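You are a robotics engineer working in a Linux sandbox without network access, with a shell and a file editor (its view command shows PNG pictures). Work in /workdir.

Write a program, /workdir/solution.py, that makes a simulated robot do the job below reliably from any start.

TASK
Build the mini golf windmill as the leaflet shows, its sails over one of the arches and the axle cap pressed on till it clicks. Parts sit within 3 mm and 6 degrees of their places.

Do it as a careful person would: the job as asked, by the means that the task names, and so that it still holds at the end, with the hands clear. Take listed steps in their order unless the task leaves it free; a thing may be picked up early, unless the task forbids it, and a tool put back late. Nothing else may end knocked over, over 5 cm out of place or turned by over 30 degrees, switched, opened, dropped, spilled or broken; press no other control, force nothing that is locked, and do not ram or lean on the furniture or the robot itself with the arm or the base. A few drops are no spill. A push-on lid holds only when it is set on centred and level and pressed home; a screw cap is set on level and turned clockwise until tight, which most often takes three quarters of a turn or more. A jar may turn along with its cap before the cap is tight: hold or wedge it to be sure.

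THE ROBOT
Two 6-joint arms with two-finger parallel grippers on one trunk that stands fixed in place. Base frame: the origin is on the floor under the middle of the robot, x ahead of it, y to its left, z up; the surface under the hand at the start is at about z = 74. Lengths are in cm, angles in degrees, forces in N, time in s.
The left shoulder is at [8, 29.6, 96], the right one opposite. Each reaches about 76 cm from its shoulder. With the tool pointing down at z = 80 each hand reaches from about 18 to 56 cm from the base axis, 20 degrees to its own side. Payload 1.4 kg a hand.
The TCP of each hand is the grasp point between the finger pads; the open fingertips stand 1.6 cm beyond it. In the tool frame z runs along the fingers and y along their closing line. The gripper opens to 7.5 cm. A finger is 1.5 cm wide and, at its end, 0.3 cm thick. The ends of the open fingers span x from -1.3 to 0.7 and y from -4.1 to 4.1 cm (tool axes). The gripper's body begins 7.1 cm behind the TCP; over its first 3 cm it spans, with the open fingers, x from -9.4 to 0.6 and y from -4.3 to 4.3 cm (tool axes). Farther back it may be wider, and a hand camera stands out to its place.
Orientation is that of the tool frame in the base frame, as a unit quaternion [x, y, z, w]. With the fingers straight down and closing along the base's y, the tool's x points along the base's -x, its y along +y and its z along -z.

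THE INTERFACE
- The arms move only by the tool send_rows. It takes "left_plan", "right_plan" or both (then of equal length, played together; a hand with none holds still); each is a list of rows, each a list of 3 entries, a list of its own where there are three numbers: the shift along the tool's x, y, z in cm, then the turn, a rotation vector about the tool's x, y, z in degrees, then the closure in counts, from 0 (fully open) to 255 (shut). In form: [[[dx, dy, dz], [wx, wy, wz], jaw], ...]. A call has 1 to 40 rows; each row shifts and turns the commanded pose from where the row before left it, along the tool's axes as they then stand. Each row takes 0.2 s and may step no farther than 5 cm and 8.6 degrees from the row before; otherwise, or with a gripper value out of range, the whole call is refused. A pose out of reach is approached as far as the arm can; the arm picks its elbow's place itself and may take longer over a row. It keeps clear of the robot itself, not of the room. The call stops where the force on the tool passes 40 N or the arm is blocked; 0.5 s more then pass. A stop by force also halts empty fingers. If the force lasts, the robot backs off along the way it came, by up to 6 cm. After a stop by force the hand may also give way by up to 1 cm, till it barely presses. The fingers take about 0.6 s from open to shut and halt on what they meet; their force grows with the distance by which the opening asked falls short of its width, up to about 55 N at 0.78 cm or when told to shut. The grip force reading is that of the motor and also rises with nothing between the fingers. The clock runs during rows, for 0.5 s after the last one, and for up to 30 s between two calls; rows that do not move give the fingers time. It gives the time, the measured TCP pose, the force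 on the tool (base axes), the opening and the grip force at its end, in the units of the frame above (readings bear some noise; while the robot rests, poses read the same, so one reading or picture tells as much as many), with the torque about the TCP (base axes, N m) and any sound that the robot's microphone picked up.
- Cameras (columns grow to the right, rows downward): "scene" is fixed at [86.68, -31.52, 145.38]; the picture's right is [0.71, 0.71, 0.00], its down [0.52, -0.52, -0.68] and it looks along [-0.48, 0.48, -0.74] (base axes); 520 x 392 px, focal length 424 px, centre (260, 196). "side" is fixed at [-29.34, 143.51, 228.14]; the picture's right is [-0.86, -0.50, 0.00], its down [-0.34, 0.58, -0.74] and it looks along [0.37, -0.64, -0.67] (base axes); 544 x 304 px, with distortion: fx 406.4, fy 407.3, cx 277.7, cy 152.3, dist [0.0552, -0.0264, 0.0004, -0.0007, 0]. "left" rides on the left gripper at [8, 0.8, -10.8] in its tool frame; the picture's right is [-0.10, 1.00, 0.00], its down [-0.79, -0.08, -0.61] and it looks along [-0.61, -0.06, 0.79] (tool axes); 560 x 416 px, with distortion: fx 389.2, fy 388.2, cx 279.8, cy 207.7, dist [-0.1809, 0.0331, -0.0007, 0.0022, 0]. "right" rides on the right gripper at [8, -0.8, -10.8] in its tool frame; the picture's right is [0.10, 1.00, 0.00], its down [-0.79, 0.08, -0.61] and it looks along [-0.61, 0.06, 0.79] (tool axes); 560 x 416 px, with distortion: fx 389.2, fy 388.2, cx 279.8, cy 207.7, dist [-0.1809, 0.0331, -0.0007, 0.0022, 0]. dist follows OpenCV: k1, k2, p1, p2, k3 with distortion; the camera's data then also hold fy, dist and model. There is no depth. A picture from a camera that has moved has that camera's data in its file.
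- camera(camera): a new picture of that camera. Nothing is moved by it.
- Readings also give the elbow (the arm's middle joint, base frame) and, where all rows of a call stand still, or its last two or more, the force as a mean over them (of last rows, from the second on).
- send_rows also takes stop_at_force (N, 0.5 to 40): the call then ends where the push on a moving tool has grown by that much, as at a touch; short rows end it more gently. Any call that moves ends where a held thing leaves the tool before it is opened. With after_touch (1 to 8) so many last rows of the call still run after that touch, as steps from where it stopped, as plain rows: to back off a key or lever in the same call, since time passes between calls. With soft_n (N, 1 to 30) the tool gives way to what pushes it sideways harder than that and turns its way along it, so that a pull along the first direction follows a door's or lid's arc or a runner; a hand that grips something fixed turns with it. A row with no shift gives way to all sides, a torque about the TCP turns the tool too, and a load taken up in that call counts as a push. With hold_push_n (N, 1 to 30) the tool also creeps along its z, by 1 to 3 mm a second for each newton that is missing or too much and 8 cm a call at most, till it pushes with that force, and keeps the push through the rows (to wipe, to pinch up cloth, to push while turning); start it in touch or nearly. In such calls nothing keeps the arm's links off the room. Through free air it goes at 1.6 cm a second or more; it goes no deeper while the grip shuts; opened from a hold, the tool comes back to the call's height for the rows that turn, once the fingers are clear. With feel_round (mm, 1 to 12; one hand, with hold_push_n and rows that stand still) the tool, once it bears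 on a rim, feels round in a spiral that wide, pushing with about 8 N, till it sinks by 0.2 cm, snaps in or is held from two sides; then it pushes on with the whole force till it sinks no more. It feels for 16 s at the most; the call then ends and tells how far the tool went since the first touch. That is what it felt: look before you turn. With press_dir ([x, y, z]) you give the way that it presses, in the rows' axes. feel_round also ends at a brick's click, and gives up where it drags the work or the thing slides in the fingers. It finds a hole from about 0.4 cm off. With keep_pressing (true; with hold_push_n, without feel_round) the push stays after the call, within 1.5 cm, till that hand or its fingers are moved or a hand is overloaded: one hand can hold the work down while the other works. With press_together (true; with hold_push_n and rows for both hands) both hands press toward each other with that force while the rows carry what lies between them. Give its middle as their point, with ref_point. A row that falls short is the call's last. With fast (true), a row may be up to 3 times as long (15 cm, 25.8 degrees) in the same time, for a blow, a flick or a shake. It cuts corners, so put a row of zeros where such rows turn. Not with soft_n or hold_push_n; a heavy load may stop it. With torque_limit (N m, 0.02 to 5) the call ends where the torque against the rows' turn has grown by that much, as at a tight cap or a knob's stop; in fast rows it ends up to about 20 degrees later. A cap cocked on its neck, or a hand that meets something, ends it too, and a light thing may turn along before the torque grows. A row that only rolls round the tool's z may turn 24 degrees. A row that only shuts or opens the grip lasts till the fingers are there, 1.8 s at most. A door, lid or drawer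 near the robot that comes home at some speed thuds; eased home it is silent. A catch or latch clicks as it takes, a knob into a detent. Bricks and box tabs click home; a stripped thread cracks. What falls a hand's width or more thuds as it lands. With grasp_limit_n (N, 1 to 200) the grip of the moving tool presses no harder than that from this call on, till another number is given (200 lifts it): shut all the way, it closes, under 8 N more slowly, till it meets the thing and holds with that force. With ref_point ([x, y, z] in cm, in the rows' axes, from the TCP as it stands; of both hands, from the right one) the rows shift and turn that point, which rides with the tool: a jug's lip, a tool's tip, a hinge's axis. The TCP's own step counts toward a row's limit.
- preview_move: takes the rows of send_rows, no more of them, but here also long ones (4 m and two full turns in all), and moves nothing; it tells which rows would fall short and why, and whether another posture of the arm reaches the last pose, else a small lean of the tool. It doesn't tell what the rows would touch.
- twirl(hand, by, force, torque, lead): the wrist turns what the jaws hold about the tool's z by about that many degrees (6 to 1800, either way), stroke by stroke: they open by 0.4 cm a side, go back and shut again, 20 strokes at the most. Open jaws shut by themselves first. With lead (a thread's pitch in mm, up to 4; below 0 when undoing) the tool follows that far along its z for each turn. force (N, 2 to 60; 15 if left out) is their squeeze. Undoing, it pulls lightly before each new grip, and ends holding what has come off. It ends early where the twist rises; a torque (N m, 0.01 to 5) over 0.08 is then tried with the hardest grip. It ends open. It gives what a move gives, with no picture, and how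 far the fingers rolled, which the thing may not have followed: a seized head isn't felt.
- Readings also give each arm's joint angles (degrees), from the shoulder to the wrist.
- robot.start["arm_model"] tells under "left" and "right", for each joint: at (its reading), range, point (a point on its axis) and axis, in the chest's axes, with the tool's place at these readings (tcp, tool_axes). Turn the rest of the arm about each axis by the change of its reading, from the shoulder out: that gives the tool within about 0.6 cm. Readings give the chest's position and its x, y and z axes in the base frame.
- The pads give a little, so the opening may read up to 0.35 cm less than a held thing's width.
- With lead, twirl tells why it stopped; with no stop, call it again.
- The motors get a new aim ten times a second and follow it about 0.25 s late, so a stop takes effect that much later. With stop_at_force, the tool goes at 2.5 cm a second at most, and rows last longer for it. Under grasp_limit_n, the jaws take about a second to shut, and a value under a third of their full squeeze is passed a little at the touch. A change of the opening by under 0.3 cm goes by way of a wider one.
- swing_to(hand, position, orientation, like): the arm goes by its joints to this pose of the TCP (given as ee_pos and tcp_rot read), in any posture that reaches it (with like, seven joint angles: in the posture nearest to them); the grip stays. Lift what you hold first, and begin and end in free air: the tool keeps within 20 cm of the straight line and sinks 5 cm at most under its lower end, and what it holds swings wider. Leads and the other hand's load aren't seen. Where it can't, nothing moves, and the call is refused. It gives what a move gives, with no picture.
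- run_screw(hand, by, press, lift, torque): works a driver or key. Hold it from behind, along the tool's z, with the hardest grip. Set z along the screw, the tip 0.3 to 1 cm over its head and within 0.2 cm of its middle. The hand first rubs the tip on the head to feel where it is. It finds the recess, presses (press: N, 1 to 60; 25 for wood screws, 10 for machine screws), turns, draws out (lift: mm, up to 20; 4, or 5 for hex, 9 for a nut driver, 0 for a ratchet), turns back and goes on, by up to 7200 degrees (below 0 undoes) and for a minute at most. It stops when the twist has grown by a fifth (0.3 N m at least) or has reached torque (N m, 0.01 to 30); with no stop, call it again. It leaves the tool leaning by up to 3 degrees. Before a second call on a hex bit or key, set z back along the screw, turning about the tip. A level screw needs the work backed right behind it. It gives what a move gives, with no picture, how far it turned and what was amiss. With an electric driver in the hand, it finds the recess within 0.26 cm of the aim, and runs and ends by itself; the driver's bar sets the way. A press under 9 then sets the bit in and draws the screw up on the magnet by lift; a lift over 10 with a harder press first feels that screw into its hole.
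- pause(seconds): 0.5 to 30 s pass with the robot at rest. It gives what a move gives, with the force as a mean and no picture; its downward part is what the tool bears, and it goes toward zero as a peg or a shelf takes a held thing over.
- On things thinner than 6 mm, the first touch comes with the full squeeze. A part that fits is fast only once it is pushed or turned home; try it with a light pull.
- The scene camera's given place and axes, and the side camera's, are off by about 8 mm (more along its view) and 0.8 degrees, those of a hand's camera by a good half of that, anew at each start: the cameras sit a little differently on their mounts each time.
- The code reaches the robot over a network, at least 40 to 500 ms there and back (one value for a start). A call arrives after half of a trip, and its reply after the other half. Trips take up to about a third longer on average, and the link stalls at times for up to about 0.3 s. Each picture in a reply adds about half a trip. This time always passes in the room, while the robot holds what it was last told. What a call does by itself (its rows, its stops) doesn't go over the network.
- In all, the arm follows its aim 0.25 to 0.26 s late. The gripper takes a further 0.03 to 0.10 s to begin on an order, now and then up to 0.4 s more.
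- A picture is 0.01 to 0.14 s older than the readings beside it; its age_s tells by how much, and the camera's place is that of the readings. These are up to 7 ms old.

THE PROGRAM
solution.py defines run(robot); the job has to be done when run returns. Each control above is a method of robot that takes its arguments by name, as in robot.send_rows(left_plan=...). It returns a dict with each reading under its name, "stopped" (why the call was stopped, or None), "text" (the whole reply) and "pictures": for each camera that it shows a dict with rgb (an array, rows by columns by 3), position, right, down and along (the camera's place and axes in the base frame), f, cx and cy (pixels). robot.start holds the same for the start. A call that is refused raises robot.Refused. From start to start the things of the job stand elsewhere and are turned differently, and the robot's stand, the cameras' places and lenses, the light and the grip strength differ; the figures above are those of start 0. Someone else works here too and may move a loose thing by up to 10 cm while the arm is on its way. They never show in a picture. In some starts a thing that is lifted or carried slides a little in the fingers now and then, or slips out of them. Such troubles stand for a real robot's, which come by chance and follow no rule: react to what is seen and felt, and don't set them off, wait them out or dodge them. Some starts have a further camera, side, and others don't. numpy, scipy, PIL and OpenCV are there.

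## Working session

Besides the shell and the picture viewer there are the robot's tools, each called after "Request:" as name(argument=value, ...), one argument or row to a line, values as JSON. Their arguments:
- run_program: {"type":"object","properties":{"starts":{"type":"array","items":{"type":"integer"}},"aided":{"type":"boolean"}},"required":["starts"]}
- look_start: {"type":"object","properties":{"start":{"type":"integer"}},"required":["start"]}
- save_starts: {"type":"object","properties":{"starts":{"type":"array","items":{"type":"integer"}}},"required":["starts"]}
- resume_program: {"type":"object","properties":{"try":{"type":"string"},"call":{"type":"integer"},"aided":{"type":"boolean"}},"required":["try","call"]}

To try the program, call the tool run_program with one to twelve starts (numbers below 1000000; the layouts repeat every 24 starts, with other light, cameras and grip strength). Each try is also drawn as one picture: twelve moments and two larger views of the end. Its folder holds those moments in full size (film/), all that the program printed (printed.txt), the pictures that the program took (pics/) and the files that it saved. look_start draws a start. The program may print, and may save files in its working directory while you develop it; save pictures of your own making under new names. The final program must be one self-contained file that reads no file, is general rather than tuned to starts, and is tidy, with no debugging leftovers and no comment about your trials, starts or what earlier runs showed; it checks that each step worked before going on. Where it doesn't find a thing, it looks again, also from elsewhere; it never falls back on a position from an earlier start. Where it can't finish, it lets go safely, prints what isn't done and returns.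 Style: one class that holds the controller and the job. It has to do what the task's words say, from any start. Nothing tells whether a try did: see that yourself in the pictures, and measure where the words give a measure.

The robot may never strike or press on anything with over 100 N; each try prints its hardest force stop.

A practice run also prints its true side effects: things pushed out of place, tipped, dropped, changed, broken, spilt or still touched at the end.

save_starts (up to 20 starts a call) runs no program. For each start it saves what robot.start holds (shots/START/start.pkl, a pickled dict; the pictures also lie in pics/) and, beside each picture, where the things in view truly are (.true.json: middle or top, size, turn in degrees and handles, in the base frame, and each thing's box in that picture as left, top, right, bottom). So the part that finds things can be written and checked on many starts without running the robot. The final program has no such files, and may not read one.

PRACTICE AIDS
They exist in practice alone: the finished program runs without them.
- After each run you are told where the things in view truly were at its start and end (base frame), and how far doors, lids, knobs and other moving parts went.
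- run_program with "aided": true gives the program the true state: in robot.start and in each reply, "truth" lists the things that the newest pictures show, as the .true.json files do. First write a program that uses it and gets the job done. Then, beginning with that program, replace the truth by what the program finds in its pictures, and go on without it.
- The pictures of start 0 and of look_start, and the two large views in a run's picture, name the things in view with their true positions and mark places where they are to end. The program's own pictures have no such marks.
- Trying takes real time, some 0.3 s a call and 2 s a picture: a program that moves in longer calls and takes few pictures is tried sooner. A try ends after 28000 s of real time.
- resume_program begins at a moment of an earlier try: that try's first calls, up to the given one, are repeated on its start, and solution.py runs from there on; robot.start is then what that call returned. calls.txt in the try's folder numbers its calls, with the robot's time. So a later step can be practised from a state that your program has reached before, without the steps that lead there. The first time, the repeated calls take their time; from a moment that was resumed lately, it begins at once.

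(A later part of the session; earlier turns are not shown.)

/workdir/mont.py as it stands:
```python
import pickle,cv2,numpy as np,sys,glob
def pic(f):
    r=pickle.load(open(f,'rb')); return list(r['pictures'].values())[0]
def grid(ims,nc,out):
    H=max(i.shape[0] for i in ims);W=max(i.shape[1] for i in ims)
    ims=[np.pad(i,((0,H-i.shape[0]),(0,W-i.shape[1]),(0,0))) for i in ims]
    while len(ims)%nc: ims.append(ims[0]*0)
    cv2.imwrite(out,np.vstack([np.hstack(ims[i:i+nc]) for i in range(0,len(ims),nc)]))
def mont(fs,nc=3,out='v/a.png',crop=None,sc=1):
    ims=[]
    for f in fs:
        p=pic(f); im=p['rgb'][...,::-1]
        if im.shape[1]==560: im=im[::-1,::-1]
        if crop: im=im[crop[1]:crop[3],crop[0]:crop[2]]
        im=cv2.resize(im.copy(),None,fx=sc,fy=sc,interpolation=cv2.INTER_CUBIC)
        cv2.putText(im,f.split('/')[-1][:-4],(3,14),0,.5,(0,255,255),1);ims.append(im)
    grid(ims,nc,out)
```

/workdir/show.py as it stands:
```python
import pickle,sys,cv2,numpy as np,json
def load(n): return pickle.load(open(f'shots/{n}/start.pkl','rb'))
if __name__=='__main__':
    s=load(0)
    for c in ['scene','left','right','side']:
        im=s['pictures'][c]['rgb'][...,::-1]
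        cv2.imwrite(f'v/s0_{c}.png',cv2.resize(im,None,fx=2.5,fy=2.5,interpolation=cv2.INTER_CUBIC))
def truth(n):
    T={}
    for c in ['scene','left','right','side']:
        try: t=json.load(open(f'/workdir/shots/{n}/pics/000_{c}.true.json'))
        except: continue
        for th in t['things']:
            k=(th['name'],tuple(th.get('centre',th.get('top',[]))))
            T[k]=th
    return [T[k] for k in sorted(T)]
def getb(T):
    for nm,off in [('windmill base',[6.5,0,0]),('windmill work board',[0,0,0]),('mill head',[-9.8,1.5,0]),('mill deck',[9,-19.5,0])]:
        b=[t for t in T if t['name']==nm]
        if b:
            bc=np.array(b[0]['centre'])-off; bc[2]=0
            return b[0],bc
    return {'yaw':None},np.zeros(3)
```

```bash
cd /workdir && ls && wc -l src/*.py
```

```text
ba.py
body.py
cal.pkl
dev.py
dev0.py
fing.pkl
kin.py
lib0.py
mont.py
pics
pm.py
runs
shots
show.py
solution.py
src
start0
t1.py
t2.py
t3.py
t4.py
t5.py
t6.py
v
   29 src/a2_colour.py
   88 src/a_geom.py
  127 src/b_solid.py
   76 src/c_parts.py
  216 src/d_view.py
  536 total
```

```bash
cd /workdir && cat src/a_geom.py src/a2_colour.py src/b_solid.py src/c_parts.py
```

```text
"""Builds the mini golf windmill with two arms, guided by edge models fitted to the pictures.

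Lengths are in cm and poses are 4 x 4 matrices. "World" is the frame of the work board: its origin
lies on the table under the board's middle, x points away from the robot and z up.
"""
import itertools

import cv2
import numpy as np
from scipy import ndimage
from scipy.spatial.transform import Rotation

# ---------------------------------------------------------------- geometry

EYE = np.eye(3)
X, Y, Z = EYE


def unit(v):
    return v / (np.linalg.norm(v, axis=-1, keepdims=True) + 1e-12)


def skew(v):
    return np.array([[0, -v[2], v[1]], [v[2], 0, -v[0]], [-v[1], v[0], 0]])


def rot(w):
    """Rotation matrix of a rotation vector in radians."""
    angle = np.sqrt(w @ w)
    if angle < 1e-12:
        return EYE.copy()
    k = skew(w / angle)
    return EYE + np.sin(angle) * k + (1 - np.cos(angle)) * (k @ k)


def rotvec(R):
    v = np.array([R[2, 1] - R[1, 2], R[0, 2] - R[2, 0], R[1, 0] - R[0, 1]]) / 2
    sine, cosine = np.sqrt(v @ v), (R[0, 0] + R[1, 1] + R[2, 2] - 1) / 2
    if cosine < -0.99:
        return Rotation.from_matrix(R[:3, :3]).as_rotvec()
    return v * (np.arctan2(sine, cosine) / sine) if sine > 1e-12 else v


def turn(axis, degrees):
    return rot(axis * np.radians(degrees))


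def pose(p=(0, 0, 0), R=EYE):
    T = np.eye(4)
    T[:3, :3], T[:3, 3] = R, p
    return T


def inv(T):
    return pose(-T[:3, 3] @ T[:3, :3], T[:3, :3].T)


def apply(T, points):
    return np.asarray(points, float) @ T[:3, :3].T + T[:3, 3]


def nudge(T, d):
    """T shifted by d[:3] and turned about its own origin by d[3:], both in the outer axes."""
    return pose(T[:3, 3] + d[:3], rot(d[3:]) @ T[:3, :3])


def gap(A, B):
    """The nudge that takes B to A."""
    return np.concatenate([A[:3, 3] - B[:3, 3], rotvec(A[:3, :3] @ B[:3, :3].T)])


def shifted(T, v):
    return pose(T[:3, 3] + v, T[:3, :3])


def spread(cm, degrees):
    """Covariance of a nudge with these standard deviations (one for all axes, or three)."""
    return np.diag(np.r_[np.ones(3) * cm, np.ones(3) * np.radians(degrees)] ** 2)


def yaw_of(T):
    return np.degrees(np.arctan2(T[1, 0], T[0, 0]))


def angle_between(a, b):
    return np.degrees(np.arccos(np.clip(unit(a) @ unit(b), -1, 1)))


# ---------------------------------------------------------------- colours

# Mean and spread of log(red / green), log(blue / green) and log brightness, after white balance.
COLOURS = {
    "any": (0.0, 0.0, 0.0, 9.0, 9.0, 9.0),
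    "green": (-0.55, -0.35, 0.0, 0.22, 0.18, 9.0),
    "board": (0.20, -0.10, 0.0, 0.14, 0.14, 9.0),
    "wood": (0.27, -0.28, 0.0, 0.18, 0.20, 9.0),
    "card": (0.27, -0.28, 0.0, 0.18, 0.20, 9.0),
    "flute": (0.27, -0.20, 0.0, 0.25, 0.25, 9.0),
    "cork": (0.30, -0.30, 0.0, 0.18, 0.20, 9.0),
    "red": (0.90, 0.00, 0.0, 0.30, 0.20, 9.0),
    "white": (0.00, 0.00, 0.0, 0.14, 0.14, 9.0),
    "grey": (0.03, -0.03, 0.0, 0.12, 0.12, 9.0),
    "blue": (-0.35, 0.45, 0.0, 0.25, 0.25, 9.0),
    "yellow": (0.30, -0.80, 0.0, 0.18, 0.30, 9.0),
    "hole": (0.15, -0.10, 0.0, 0.4, 0.4, 9.0),
    "finger": (0.00, 0.05, 0.0, 0.12, 0.12, 9.0),
}
COLOUR_INDEX = {name: i for i, name in enumerate(COLOURS)}
COLOUR_TABLE = np.array(list(COLOURS.values()), np.float32)


def likeness(tones, colour):
    """How well tones (..., 3) match the colours with these indices, from 0 to 1."""
    row = COLOUR_TABLE[colour]
    return np.exp(-0.5 * (((tones - row[..., :3]) / row[..., 3:]) ** 2).sum(-1))


# ---------------------------------------------------------------- solids

# The outline's two axes and the extrusion's axis of a prism, as columns.
ALONG = {"z": EYE, "x": np.array([Y, Z, X]).T, "y": np.array([X, Z, -Y]).T}


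def rect(x, y, half_x, half_y):
    return np.array([[-1, -1], [1, -1], [1, 1], [-1, 1]]) * [half_x, half_y] + [x, y]


def circle(x, y, radius, corners=28):
    a = np.arange(corners) * 2 * np.pi / corners
    return np.c_[np.cos(a), np.sin(a)] * radius * 1.004 + [x, y]


def mirrored(right_half):
    """A counter-clockwise outline from its right half, listed from the bottom up."""
    half = np.array(right_half, float)
    return np.vstack([half, half[::-1] * [-1, 1]])


class Prism:
    """An extruded outline with the colours of its ends and sides, and marks drawn on its ends.

    A mark is (outline, colour, end), with end 1 for the high end and -1 for the low one. `rims`
    names the ends whose rims are sharp edges; `smooth` sides show only as an outline.
    """

    def __init__(self, outline, low, high, axis, ends, sides=None, marks=(), smooth=False,
                 rims=(-1, 1)):
        self.outline, self.low, self.high = np.array(outline, float), low, high
        self.axes = ALONG[axis]
        sides = sides or ends
        rows = []
        for a, b, normal, before in self._sides(self.outline):
            for end in rims:
                lift = Z * (high if end > 0 else low)
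                rows.append((a + lift, b + lift, Z * end, normal, -normal, -Z * end, ends, sides,
                             False))
            convex = np.cross(before, normal)[2] > 0
            if convex or before @ normal < 0.8:
                rows.append((a + Z * low, a + Z * high, normal, before, np.cross(Z, normal),
                             np.cross(before, Z), sides, sides, smooth or before @ normal > 0.8))
        for mark, colour, end in marks:
            lift = Z * (high if end > 0 else low)
            for a, b, normal, _ in self._sides(mark):
                rows.append((a + lift, b + lift, Z * end, Z * end, normal, -normal, ends, colour,
                             False))
        # Per edge: its two ends, its faces' normals, and the ways from it into these faces.
        self.edges = np.array([row[:6] for row in rows]) @ self.axes.T
        self.colours = np.array([[COLOUR_INDEX[name] for name in row[6:8]] for row in rows])
        self.only_outline = np.array([row[8] for row in rows])
        corners = self.edges[:, 0]
        self.middle = (corners.min(0) + corners.max(0)) / 2
        self.radius = np.linalg.norm(corners - self.middle, axis=1).max()

    @staticmethod
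    def _sides(outline):
        a = np.c_[outline, np.zeros(len(outline))]
        b = np.roll(a, -1, 0)
        normals = unit(np.cross(b - a, Z))
        return zip(a, b, normals, np.roll(normals, 1, 0))

    def hides(self, points, eye):
        """Whether the solid lies between each point and the eye (all in the solid's frame)."""
        hidden = np.zeros(len(points), bool)
        rays = unit(eye - points)
        near = np.flatnonzero(
            np.linalg.norm(np.cross(self.middle - points, rays), axis=1) < self.radius + 0.01)
        start = (points[near] + 0.03 * rays[near]) @ self.axes
        way = eye @ self.axes - start
        rise = np.where(np.abs(way[:, 2]) < 1e-9, 1e-9, way[:, 2])
        t = np.sort((np.array([self.low + 1e-3, self.high - 1e-3]) - start[:, 2:]) / rise[:, None])
        t = np.clip(t, 0, 1)
        keep = t[:, 1] > t[:, 0]
        near, start, way, t = near[keep], start[keep], way[keep], t[keep]
        a = self.outline[None] - start[:, None, :2]
        e = np.roll(self.outline, -1, 0) - self.outline
        wx, wy = way[:, :1], way[:, 1:2]
        det = wx * e[:, 1] - wy * e[:, 0] + 1e-12
        on_ray = (a[..., 0] * e[:, 1] - a[..., 1] * e[:, 0]) / det
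        on_side = (a[..., 0] * wy - a[..., 1] * wx) / det
        crossing = (on_side >= 0) & (on_side < 1) & (on_ray > t[:, :1])
        hidden[near] = (crossing.sum(1) % 2 == 1) | (crossing & (on_ray < t[:, 1:])).any(1)
        return hidden


class Shape:
    """A rigid thing made of prisms, with sample points along all its edges."""

    def __init__(self, prisms, step=0.4):
        self.prisms = prisms
        edges = np.concatenate([p.edges for p in prisms])
        lengths = np.linalg.norm(edges[:, 1] - edges[:, 0], axis=1)
        counts = np.maximum(1, np.round(lengths / step)).astype(int)
        self.edge = np.repeat(np.arange(len(edges)), counts)
        self.share = np.concatenate([(np.arange(n) + 0.5) / n for n in counts])[:, None]
        edges = edges[self.edge]
        self.points = edges[:, 0] * (1 - self.share) + edges[:, 1] * self.share
        self.tangents = unit(edges[:, 1] - edges[:, 0])
        self.normals, self.inwards = edges[:, 2:4], edges[:, 4:6]
        self.lengths = (lengths / counts)[self.edge]
        self.colours = np.concatenate([p.colours for p in prisms])[self.edge]
        self.only_outline = np.concatenate([p.only_outline for p in prisms])[self.edge]

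    def hides(self, points, eye):
        hidden = np.zeros(len(points), bool)
        for prism in self.prisms:
            hidden |= prism.hides(points, eye)
        return hidden


class Wire:
    """Lines on the outline of a thing that lies on the side of `inside`. It hides nothing."""

    def __init__(self, corners, inside, colour, facing):
        corners = np.array(corners, float)
        self.edges = np.array([(a, b, facing, -facing, inside - a, inside - a)
                               for a, b in zip(corners, corners[1:])])
        self.colours = np.full((len(self.edges), 2), COLOUR_INDEX[colour])
        self.only_outline = np.zeros(len(self.edges), bool)

    @staticmethod
    def hides(points, eye):
        return np.zeros(len(points), bool)


# ---------------------------------------------------------------- the kit and the hands

BOARD_HALF, BOARD_TOP = np.array([15.0, 27.0]), 0.6
MILL = np.array([6.5, 0.0, 2.4])  # the middle of the base's top
WALL_HEIGHT, WALL_Y, ARCH_X = 7.5, 3.8, 3.2
AXLE_Z, AXLE_ROOT, AXLE_TIP = 2.0, -2.5, -7.1  # in the head's frame


def block(x, y, half_x, half_y, top):
    outline = mirrored([[half_x - 0.25, -half_y], [half_x, 0.25 - half_y], [half_x, half_y - 0.25],
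                        [half_x - 0.25, half_y]])
    return Prism(outline + [x, y], BOARD_TOP, top, "z", "wood", smooth=True)


def ring(radius, bore, low, high, colour, inside="hole"):
    marks = [(circle(0, 0, bore, 16 if bore < 1 else 28), inside, end) for end in (-1, 1)]
    return Prism(circle(0, 0, radius), low, high, "z", colour, marks=marks, smooth=True)


def make_shapes():
    green_marks = [(rect(MILL[0], y, 1.6, 0.33), "hole", 1) for y in (-WALL_Y, WALL_Y)]
    green_marks.append((rect(MILL[0], 0, 6.99, 0.15), "any", 1))
    deck_marks = [(rect(0, y, 1.25, 0.37), "hole", end) for y in (-WALL_Y, WALL_Y) for end in (-1, 1)]
    plain = mirrored([[1.35, -1.1], [1.55, -0.9], [1.55, 0], [4.8, 0], [4.8, 7.5], [3.75, 7.5],
                      [3.55, 7.3], [3.55, 3.75], [2.85, 3.75], [2.85, 7.3], [2.65, 7.5], [1.2, 7.5],
                      [1.2, 8.5], [1.0, 8.7]])
    bow = [[2.5 * np.sin(a), 3.2 + 2.5 * np.cos(a)] for a in np.radians([0.1, 30, 60, 90])]
    arch = mirrored(bow + [[2.5, 0], [3.25, 0], [3.45, 0.2], [3.45, 3.78], [4.15, 3.78], [4.15, 0.2],
                           [4.35, 0], [5.4, 0], [5.4, 7.48]])
    blade = np.array([[0.73, -0.73], [8.25, -0.73], [8.25, 2.42], [3.4, 2.04], [1.0, 0.73]])
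    sails = np.vstack([blade @ turn(Z, a)[:2, :2].T for a in (0, 90, 180, 270)])
    gable = [[-2.48, 0], [2.48, 0], [2.48, 3.55], [0, 5.6], [-2.48, 3.55]]
    return {
        "fixture": Shape([Prism(rect(0, 0, *BOARD_HALF), 0, BOARD_TOP, "z", "board"),
                          Prism(rect(MILL[0], 0, 7, 9.5), BOARD_TOP, MILL[2], "z", "green", "wood",
                                green_marks),
                          block(8, 20, 5.5, 6, 2.2), block(-7.5, 20, 5.5, 6.2, 2.6),
                          block(-7.5, 1.5, 2.8, 2.8, 3.1)], 0.5),
        "plain wall": Shape([Prism(plain, -0.3, 0.3, "y", "card", "flute")]),
        "arched wall": Shape([Prism(arch, -0.3, 0.3, "x", "red", "flute")]),
        "deck": Shape([Prism(rect(0, 0, 5, 6), 0, 0.6, "z", "card", "flute", deck_marks),
                       Prism(circle(0, 0, 1.89), 0.6, 2.4, "z", "cork", smooth=True, rims=(-1,)),
                       Prism(circle(0, 0, 1.65), 2.75, 2.8, "z", "cork", smooth=True, rims=(1,))]),
        "tube": Shape([ring(2.25, 1.93, -4.5, 4.5, "grey", "any")]),
        "head": Shape([Prism(gable, AXLE_ROOT, 2.5, "x", "red"),
                       Prism(circle(0, AXLE_Z, 0.4, 12), AXLE_TIP + 0.1, AXLE_ROOT, "x", "wood",
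                             smooth=True),
                       Prism(circle(0, 0, 1.89), -1.6, 0, "z", "cork", smooth=True, rims=())], 0.3),
        "spacer": Shape([ring(1.2, 0.43, 0, 1.6, "cork")], 0.25),
        "sails": Shape([Prism(sails, 0, 0.6, "z", "white", "flute"), ring(1.4, 0.44, 0.6, 1.8, "blue")]),
        "cap": Shape([Prism(circle(0, 0, 1.4), 0, 1.3, "z", "yellow", smooth=True)], 0.25),
    }


SHAPES = make_shapes()

# The fingers' outlines as the hand's camera sees them, in the tool frame, y counted from the pad.
FINGER_TIP = [[-0.71, -0.03, 1.12], [0.55, 0.03, 1.54], [0.86, 0.16, 1.15], [0.89, 0.62, -1.56]]
FINGER_LINES = (np.array([[-5.24, 0.23, -4.04]] + FINGER_TIP + [[0.91, 2.31, -5.66]]),
                np.array([[-4.71, 0.19, -3.36]] + FINGER_TIP + [[0.82, 2.23, -5.22]]))


def finger_shape(side, width):
    return Shape([Wire((line + Y * width / 2) * [1, s, 1], np.array([-0.3, s * (0.5 + width / 2), -3]),
                       "finger", unit(X - Z)) for line, s in zip(FINGER_LINES, (-side, side))], 0.15)


def hand_hulls(width):
    """Corners of the convex pieces of a gripper, in the tool frame."""
    tip = np.array(FINGER_TIP + [[-2.9, 0.05, -1.4], [0.8, 0, -1.56], [-2.6, 0.6, -1.4]])
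    root = np.array([[-2.9, 0.05, -1.4], [0.8, 0, -1.56], [0.89, 0.62, -1.56], [0.9, 2.35, -5.4],
                     [0.9, 2.4, -7.1], [0.9, 0.2, -7.1], [-7.8, 0.2, -7.1], [-7.8, 2.4, -7.1]])
    body = np.array(list(itertools.product([-9.4, 0.9], [-6, 6], [-10.1, -6.2])))
    return [(piece + Y * width / 2) * [1, s, 1] for s in (1, -1) for piece in (tip, root)] + [body]
```

```bash
cd /workdir && cat src/d_view.py dev.py
```

```text
# ---------------------------------------------------------------- seeing

class Body:
    """A shape at a pose in the world, with the covariance of that pose."""

    def __init__(self, name, shape, T=None):
        self.name, self.shape, self.T = name, shape, T
        self.cov = spread(0.05, 0.5)


class View:
    """A picture with its camera's pose in the world and the covariance of that pose."""

    def __init__(self, picture):
        self.rgb = np.asarray(picture["rgb"], np.float32)
        self.size = np.array(self.rgb.shape[1::-1])
        self.focal = np.array([picture["f"], picture.get("fy", picture["f"])])
        self.centre = np.array([picture["cx"], picture["cy"]]) - 0.5
        self.dist = np.array(picture.get("dist", np.zeros(5)), float)
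        axes = np.array([picture["right"], picture["down"], picture["along"]], float).T
        self.told = pose(picture["position"], Rotation.from_matrix(axes).as_matrix())
        self.T, self.cov = self.told, spread(1.0, 1.0)
        self.free = np.ones(self.rgb.shape[:2], np.float32)
        red, green, blue = np.log(self.rgb + 12).transpose(2, 0, 1)
        self.tones = np.dstack([red - green, blue - green, np.log(self.rgb.mean(2) + 12)])
        self.level = np.sqrt(self.rgb + 20)

    def lens(self, c):
        """Pixels of points given in the camera's frame."""
        x, y = c[..., 0] / c[..., 2], c[..., 1] / c[..., 2]
        k1, k2, p1, p2, k3 = self.dist
        r2 = np.minimum(x * x + y * y, 1.5)
        k = 1 + r2 * (k1 + r2 * (k2 + r2 * k3))
        return np.stack([x * k + 2 * p1 * x * y + p2 * (r2 + 2 * x * x),
                         y * k + 2 * p2 * x * y + p1 * (r2 + 2 * y * y)], -1) * self.focal + self.centre

    def project(self, points):
        c = apply(inv(self.T), points)
        c[..., 2] = np.maximum(c[..., 2], 0.01)
        return self.lens(c)

    def rays(self, pixels):
        K = np.array([[self.focal[0], 0, self.centre[0]], [0, self.focal[1], self.centre[1]], Z])
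        flat = cv2.undistortPoints(np.array(pixels, float).reshape(-1, 1, 2), K, self.dist)[:, 0]
        return np.c_[flat, np.ones(len(flat))] @ self.T[:3, :3].T

    def on_level(self, pixels, z):
        """Where the pixels' rays meet the level z."""
        rays, eye = self.rays(pixels), self.T[:3, 3]
        return eye + rays * ((z - eye[2]) / np.minimum(rays[:, 2:], -1e-3))

    @staticmethod
    def sample(image, pixels):
        flat = np.clip(pixels, -9, 3000).astype(np.float32).reshape(-1, 2)
        padded = np.resize(flat, (len(flat) // 1000 + 1, 1000, 2))
        values = cv2.remap(image, padded, None, cv2.INTER_LINEAR)
        return values.reshape((-1,) + image.shape[2:])[:len(flat)].reshape(
            pixels.shape[:-1] + image.shape[2:])

    def shows(self, pixels):
        inside = ((pixels > 3) & (pixels < self.size - 4)).all(-1)
        return inside & (self.sample(self.free, pixels) > 0.99)

    def sees(self, points, bodies):
        """Which of the points are in the picture and hidden by none of the bodies."""
        seen = self.shows(self.project(points))
        for body in bodies:
            back, left = inv(body.T), np.flatnonzero(seen)
            seen[left] = ~body.shape.hides(apply(back, points[left]), apply(back, self.T[:3, 3]))
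        return seen


class Edges:
    """The edge points of some bodies that a view should show, and the picture's edges near them."""

    STEP = 0.5

    def __init__(self, view, bodies, others, reach):
        self.view = view
        eye = view.T[:3, 3]
        rows = []
        for number, body in enumerate(bodies):
            shape, R = body.shape, body.T[:3, :3]
            to_eye = unit(apply(inv(body.T), eye) - shape.points)
            facing = np.einsum("nij,nj->ni", shape.normals, to_eye)
            front = facing > 0
            keep = front.any(1) & ~(shape.only_outline & front.all(1))
            keep &= ~front.all(1) | (facing.min(1) > 0.15)
            index = np.flatnonzero(keep)
            rows.append((apply(body.T, shape.points[index]), shape.tangents[index] @ R.T,
                         shape.inwards[index] @ R.T, facing[index], shape.colours[index],
                         shape.lengths[index], shape.edge[index] + 10000 * number, index))
        columns = [np.concatenate(c) for c in zip(*rows)]
        seen = view.sees(columns[0], list(bodies) + [b for b in others if b not in bodies])
        self.points, tangents, inwards, facing, colours, lengths, self.edge, self.index = (
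            c[seen] for c in columns)
        self.pixels = view.project(self.points)
        slope = np.stack([view.project(self.points + 1e-3 * e) - self.pixels for e in EYE], 2) / 1e-3
        along = np.einsum("nij,nj->ni", slope, tangents)
        self.weight = np.minimum(np.linalg.norm(along, axis=1) * lengths / 6, 1.5)
        self.across = unit(along) @ [[0, 1], [-1, 0]]
        self.gain = np.einsum("ni,nij->nj", self.across, slope)
        side = np.einsum("nkj,nj->nk", inwards, self.gain)
        expected = [np.where((facing > 0.1) & (side * sign > 0), colours, 0).max(1)
                    for sign in (-1, 1)]
        self._scan(int(np.ceil(reach / self.STEP)), expected)

    def _scan(self, bins, expected):
        """Finds the five best edges of the picture along each point's normal."""
        steps = np.arange(-bins - 4, bins + 5) * self.STEP
        line = self.pixels[:, None] + steps[:, None] * self.across[:, None]
        along = (self.across @ [[0, -1], [1, 0]])[:, None]
        level, tones = (sum(self.view.sample(image, line + k * along) for k in (-1.2, 0, 1.2)) / 3
                        for image in (self.view.level, self.view.tones))
        change = ndimage.gaussian_filter1d(level, 1.3, axis=1, order=1) / self.STEP
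        grey = change.mean(2, keepdims=True)
        size = np.sqrt(grey[..., 0] ** 2 + 1.5 * ((change - grey) ** 2).sum(2))
        before, here, after = size[:, 3:-5], size[:, 4:-4], size[:, 5:-3]
        strength = here ** 2 / (here ** 2 + 0.2 ** 2) * ((here > before) & (here >= after) & (here > 0.1))
        for colour, beside in zip(expected, (tones[:, :-8], tones[:, 8:])):
            strength = strength * np.minimum(1, 0.05 + 1.6 * likeness(beside, colour[:, None]))
        strength = strength * self.view.shows(line[:, 4:-4])
        place = steps[4:-4] + self.STEP * 0.5 * (before - after) / np.minimum(before - 2 * here + after, -1e-9)
        best = np.argsort(-strength, axis=1)[:, :5]
        self.strength = np.take_along_axis(strength, best, 1)
        self.offset = np.where(self.strength > 0, np.take_along_axis(place, best, 1), 999.0)

    def jacobian(self, thing):
        """Pixels that each point moves along its normal for a nudge of a body or of the view."""
        J = np.c_[self.gain, np.cross(self.points - thing.T[:3, 3], self.gain)]
        return -J if thing is self.view else J


def match(offset, strength, moved, width):
    """For points moved so far along their normals: the edge that suits each best, and how well."""
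    suits = strength / (1 + ((offset - moved[..., None]) / width) ** 2) ** 2
    best = suits.argmax(-1)[..., None]
    return (np.take_along_axis(np.broadcast_to(offset, suits.shape), best, -1)[..., 0],
            np.take_along_axis(suits, best, -1)[..., 0])


def best_nudge(J, offset, strength, weight, mean, cov, tries=200):
    """Searches the whole prior for the nudge that lays most points on edges of the picture."""
    rng = np.random.default_rng(0)
    if len(J) > 400:
        some = rng.choice(len(J), 400, replace=False, p=(weight + 1e-6) / (weight + 1e-6).sum())
        J, offset, strength, weight = J[some], offset[some], strength[some], np.full(400, weight.sum() / 400)
    d, P = np.tile(mean, (tries, 1)), np.tile(cov, (tries, 1, 1))
    chance = weight * strength.max(1) + 1e-9
    for _ in range(12):
        i = rng.choice(len(J), tries, p=chance / chance.sum())
        PJ = np.einsum("hij,hj->hi", P, J[i])
        variance = (PJ * J[i]).sum(1) + 1.0
        miss = offset[i] - (J[i] * d).sum(1)[:, None]
        odds = np.c_[strength[i] ** 2 * np.exp(-0.5 * miss ** 2 / variance[:, None]), np.full(tries, 0.02)]
        k = (np.log(odds + 1e-30) + rng.gumbel(size=odds.shape)).argmax(1)
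        gain = PJ / variance[:, None] * (k < offset.shape[1])[:, None]
        d += gain * miss[np.arange(tries), k % offset.shape[1]][:, None]
        P -= gain[:, :, None] * PJ[:, None]
    d[0] = 0
    info = np.linalg.inv(cov)
    outer = (J[:, :, None] * J[:, None]).reshape(len(J), -1)
    for width, keep in ((4.0, tries // 4), (3.0, tries // 8), (2.0, tries // 8), (2.0, 1)):
        aim, suits = match(offset, strength, d @ J.T, width)
        score = suits @ weight - 0.5 * (((d - mean) @ info) * (d - mean)).sum(1)
        top = np.argsort(-score)[:keep]
        w = suits[top] * weight
        d = np.linalg.solve((w @ outer).reshape(-1, 6, 6) + info,
                            ((w * aim[top]) @ J + info @ mean)[..., None])[..., 0]
    return d[0]


def fit(thing, views, bodies, others):
    """Moves `thing` (a body or a view) within its covariance until the bodies' edges lie on those
    in the views, and narrows the covariance. Returns the share of the edges that were found, and
    their amount."""
    prior, info = thing.T, np.linalg.inv(thing.cov)
    sets = [Edges(view, bodies, others, 3) for view in views]
    if sum(len(e.points) for e in sets) < 8:
        return 0.0, 0.0
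    J = np.concatenate([e.jacobian(thing) for e in sets])
    doubt = np.percentile(np.sqrt(((J @ thing.cov) * J).sum(1)), 80)
    reaches = [r for r in (min(2.5 * doubt, 60), min(0.7 * doubt, 16)) if r > 3]
    for reach in reaches:
        sets = [Edges(view, bodies, others, reach) for view in views]
        J = np.concatenate([e.jacobian(thing) for e in sets])
        if len(J) >= 8:
            found = (np.concatenate([getattr(e, name) for e in sets])
                     for name in ("offset", "strength", "weight"))
            thing.T = nudge(thing.T, best_nudge(J, *found, gap(prior, thing.T), thing.cov))
    for widths in ((3.0, 2.0, 2.0), (1.5, 1.2, 1.2)):
        sets = [Edges(view, bodies, others, 4) for view in views]
        d, moved = np.zeros(6), [np.zeros(len(e.points)) for e in sets]
        for width in widths:
            H, g, slack = info.copy(), info @ gap(prior, thing.T), []
            for e, m in zip(sets, moved):
                aim, suits = match(e.offset, e.strength, m, width)
                w = suits * e.weight
                # The points of one edge share their error, so a long edge counts less than its length.
                group = np.unique(e.edge, return_inverse=True)[1]
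                w = w / (0.4 ** 2 + 0.25 ** 2 * np.bincount(group, w)[group])
                J = e.jacobian(thing)
                # A view that is not itself being fitted gives way within its own covariance.
                C = e.jacobian(e.view) * (thing is not e.view)
                give = np.linalg.solve((C.T * w) @ C + np.linalg.inv(e.view.cov), C.T * w)
                JW = J.T * w - ((J.T * w) @ C) @ give
                H, g = H + JW @ J, g + JW @ aim
                slack.append((J, C, give, aim))
            d = np.linalg.solve(H, g)
            moved = [J @ d + C @ (give @ (aim - J @ d)) for J, C, give, aim in slack]
        thing.T = nudge(thing.T, d)
    thing.cov = np.linalg.inv(H)
    found = sum(e.weight @ (match(e.offset, e.strength, m, 1.5)[1] > 0.15) for e, m in zip(sets, moved))
    return found / max(sum(e.weight.sum() for e in sets), 1e-6), found


import pickle,glob,time,sys,os
for f in sorted(glob.glob('/workdir/src/*.py'),key=lambda f:f.replace('a2_','a~')): exec(compile(open(f).read(),f,'exec'))
from mont import grid,pic
from show import load,truth,getb
np.set_printoptions(precision=2,suppress=True,linewidth=170)
def draw(v,bodies,sc=2,crop=None,others=()):
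    im=cv2.resize((v.rgb[...,::-1]*(.6+.4*v.free[...,None])).astype(np.uint8),None,fx=sc,fy=sc,interpolation=cv2.INTER_CUBIC)
    e=Edges(v,bodies,others,3); a,s=match(e.offset,e.strength,np.zeros(len(e.points)),1.5)
    for p,k in zip(e.pixels,s):
        cv2.circle(im,tuple((((p+.5)*sc-.5)*16).astype(int)),14 if sc>1.2 else 8,(0,255,0) if k>.15 else (255,0,255),-1,cv2.LINE_AA,4)
    if crop=='auto' and len(e.pixels):
        lo=np.maximum(e.pixels.min(0)-12,0);hi=e.pixels.max(0)+12; crop=[*lo,*hi]
    if crop and crop!='auto': c=(np.array(crop)*sc).astype(int); im=im[c[1]:c[3],c[0]:c[2]]
    return im[::-1,::-1].copy() if v.size[0]==560 else im
def rectify(v,o,u,w,ur,wr,res=40):
    a=np.arange(ur[0],ur[1],1/res);b=np.arange(wr[1],wr[0],-1/res)
    P=np.array(o,float)+a[None,:,None]*u+b[:,None,None]*w
    im=np.clip(v.sample(v.rgb,v.project(P))*1.4,0,255).astype(np.uint8)[...,::-1].copy()
    for i in range(int(np.ceil(ur[0])),int(ur[1])+1):
        for j in range(int(np.ceil(wr[0])),int(wr[1])+1):
            cv2.circle(im,(round((i-ur[0])*res),round((wr[1]-j)*res)),3 if i==0 and j==0 else 1,(255,255,0),-1)
    return im
def dg(d): return np.r_[d[:3],np.degrees(d[3:])]
```

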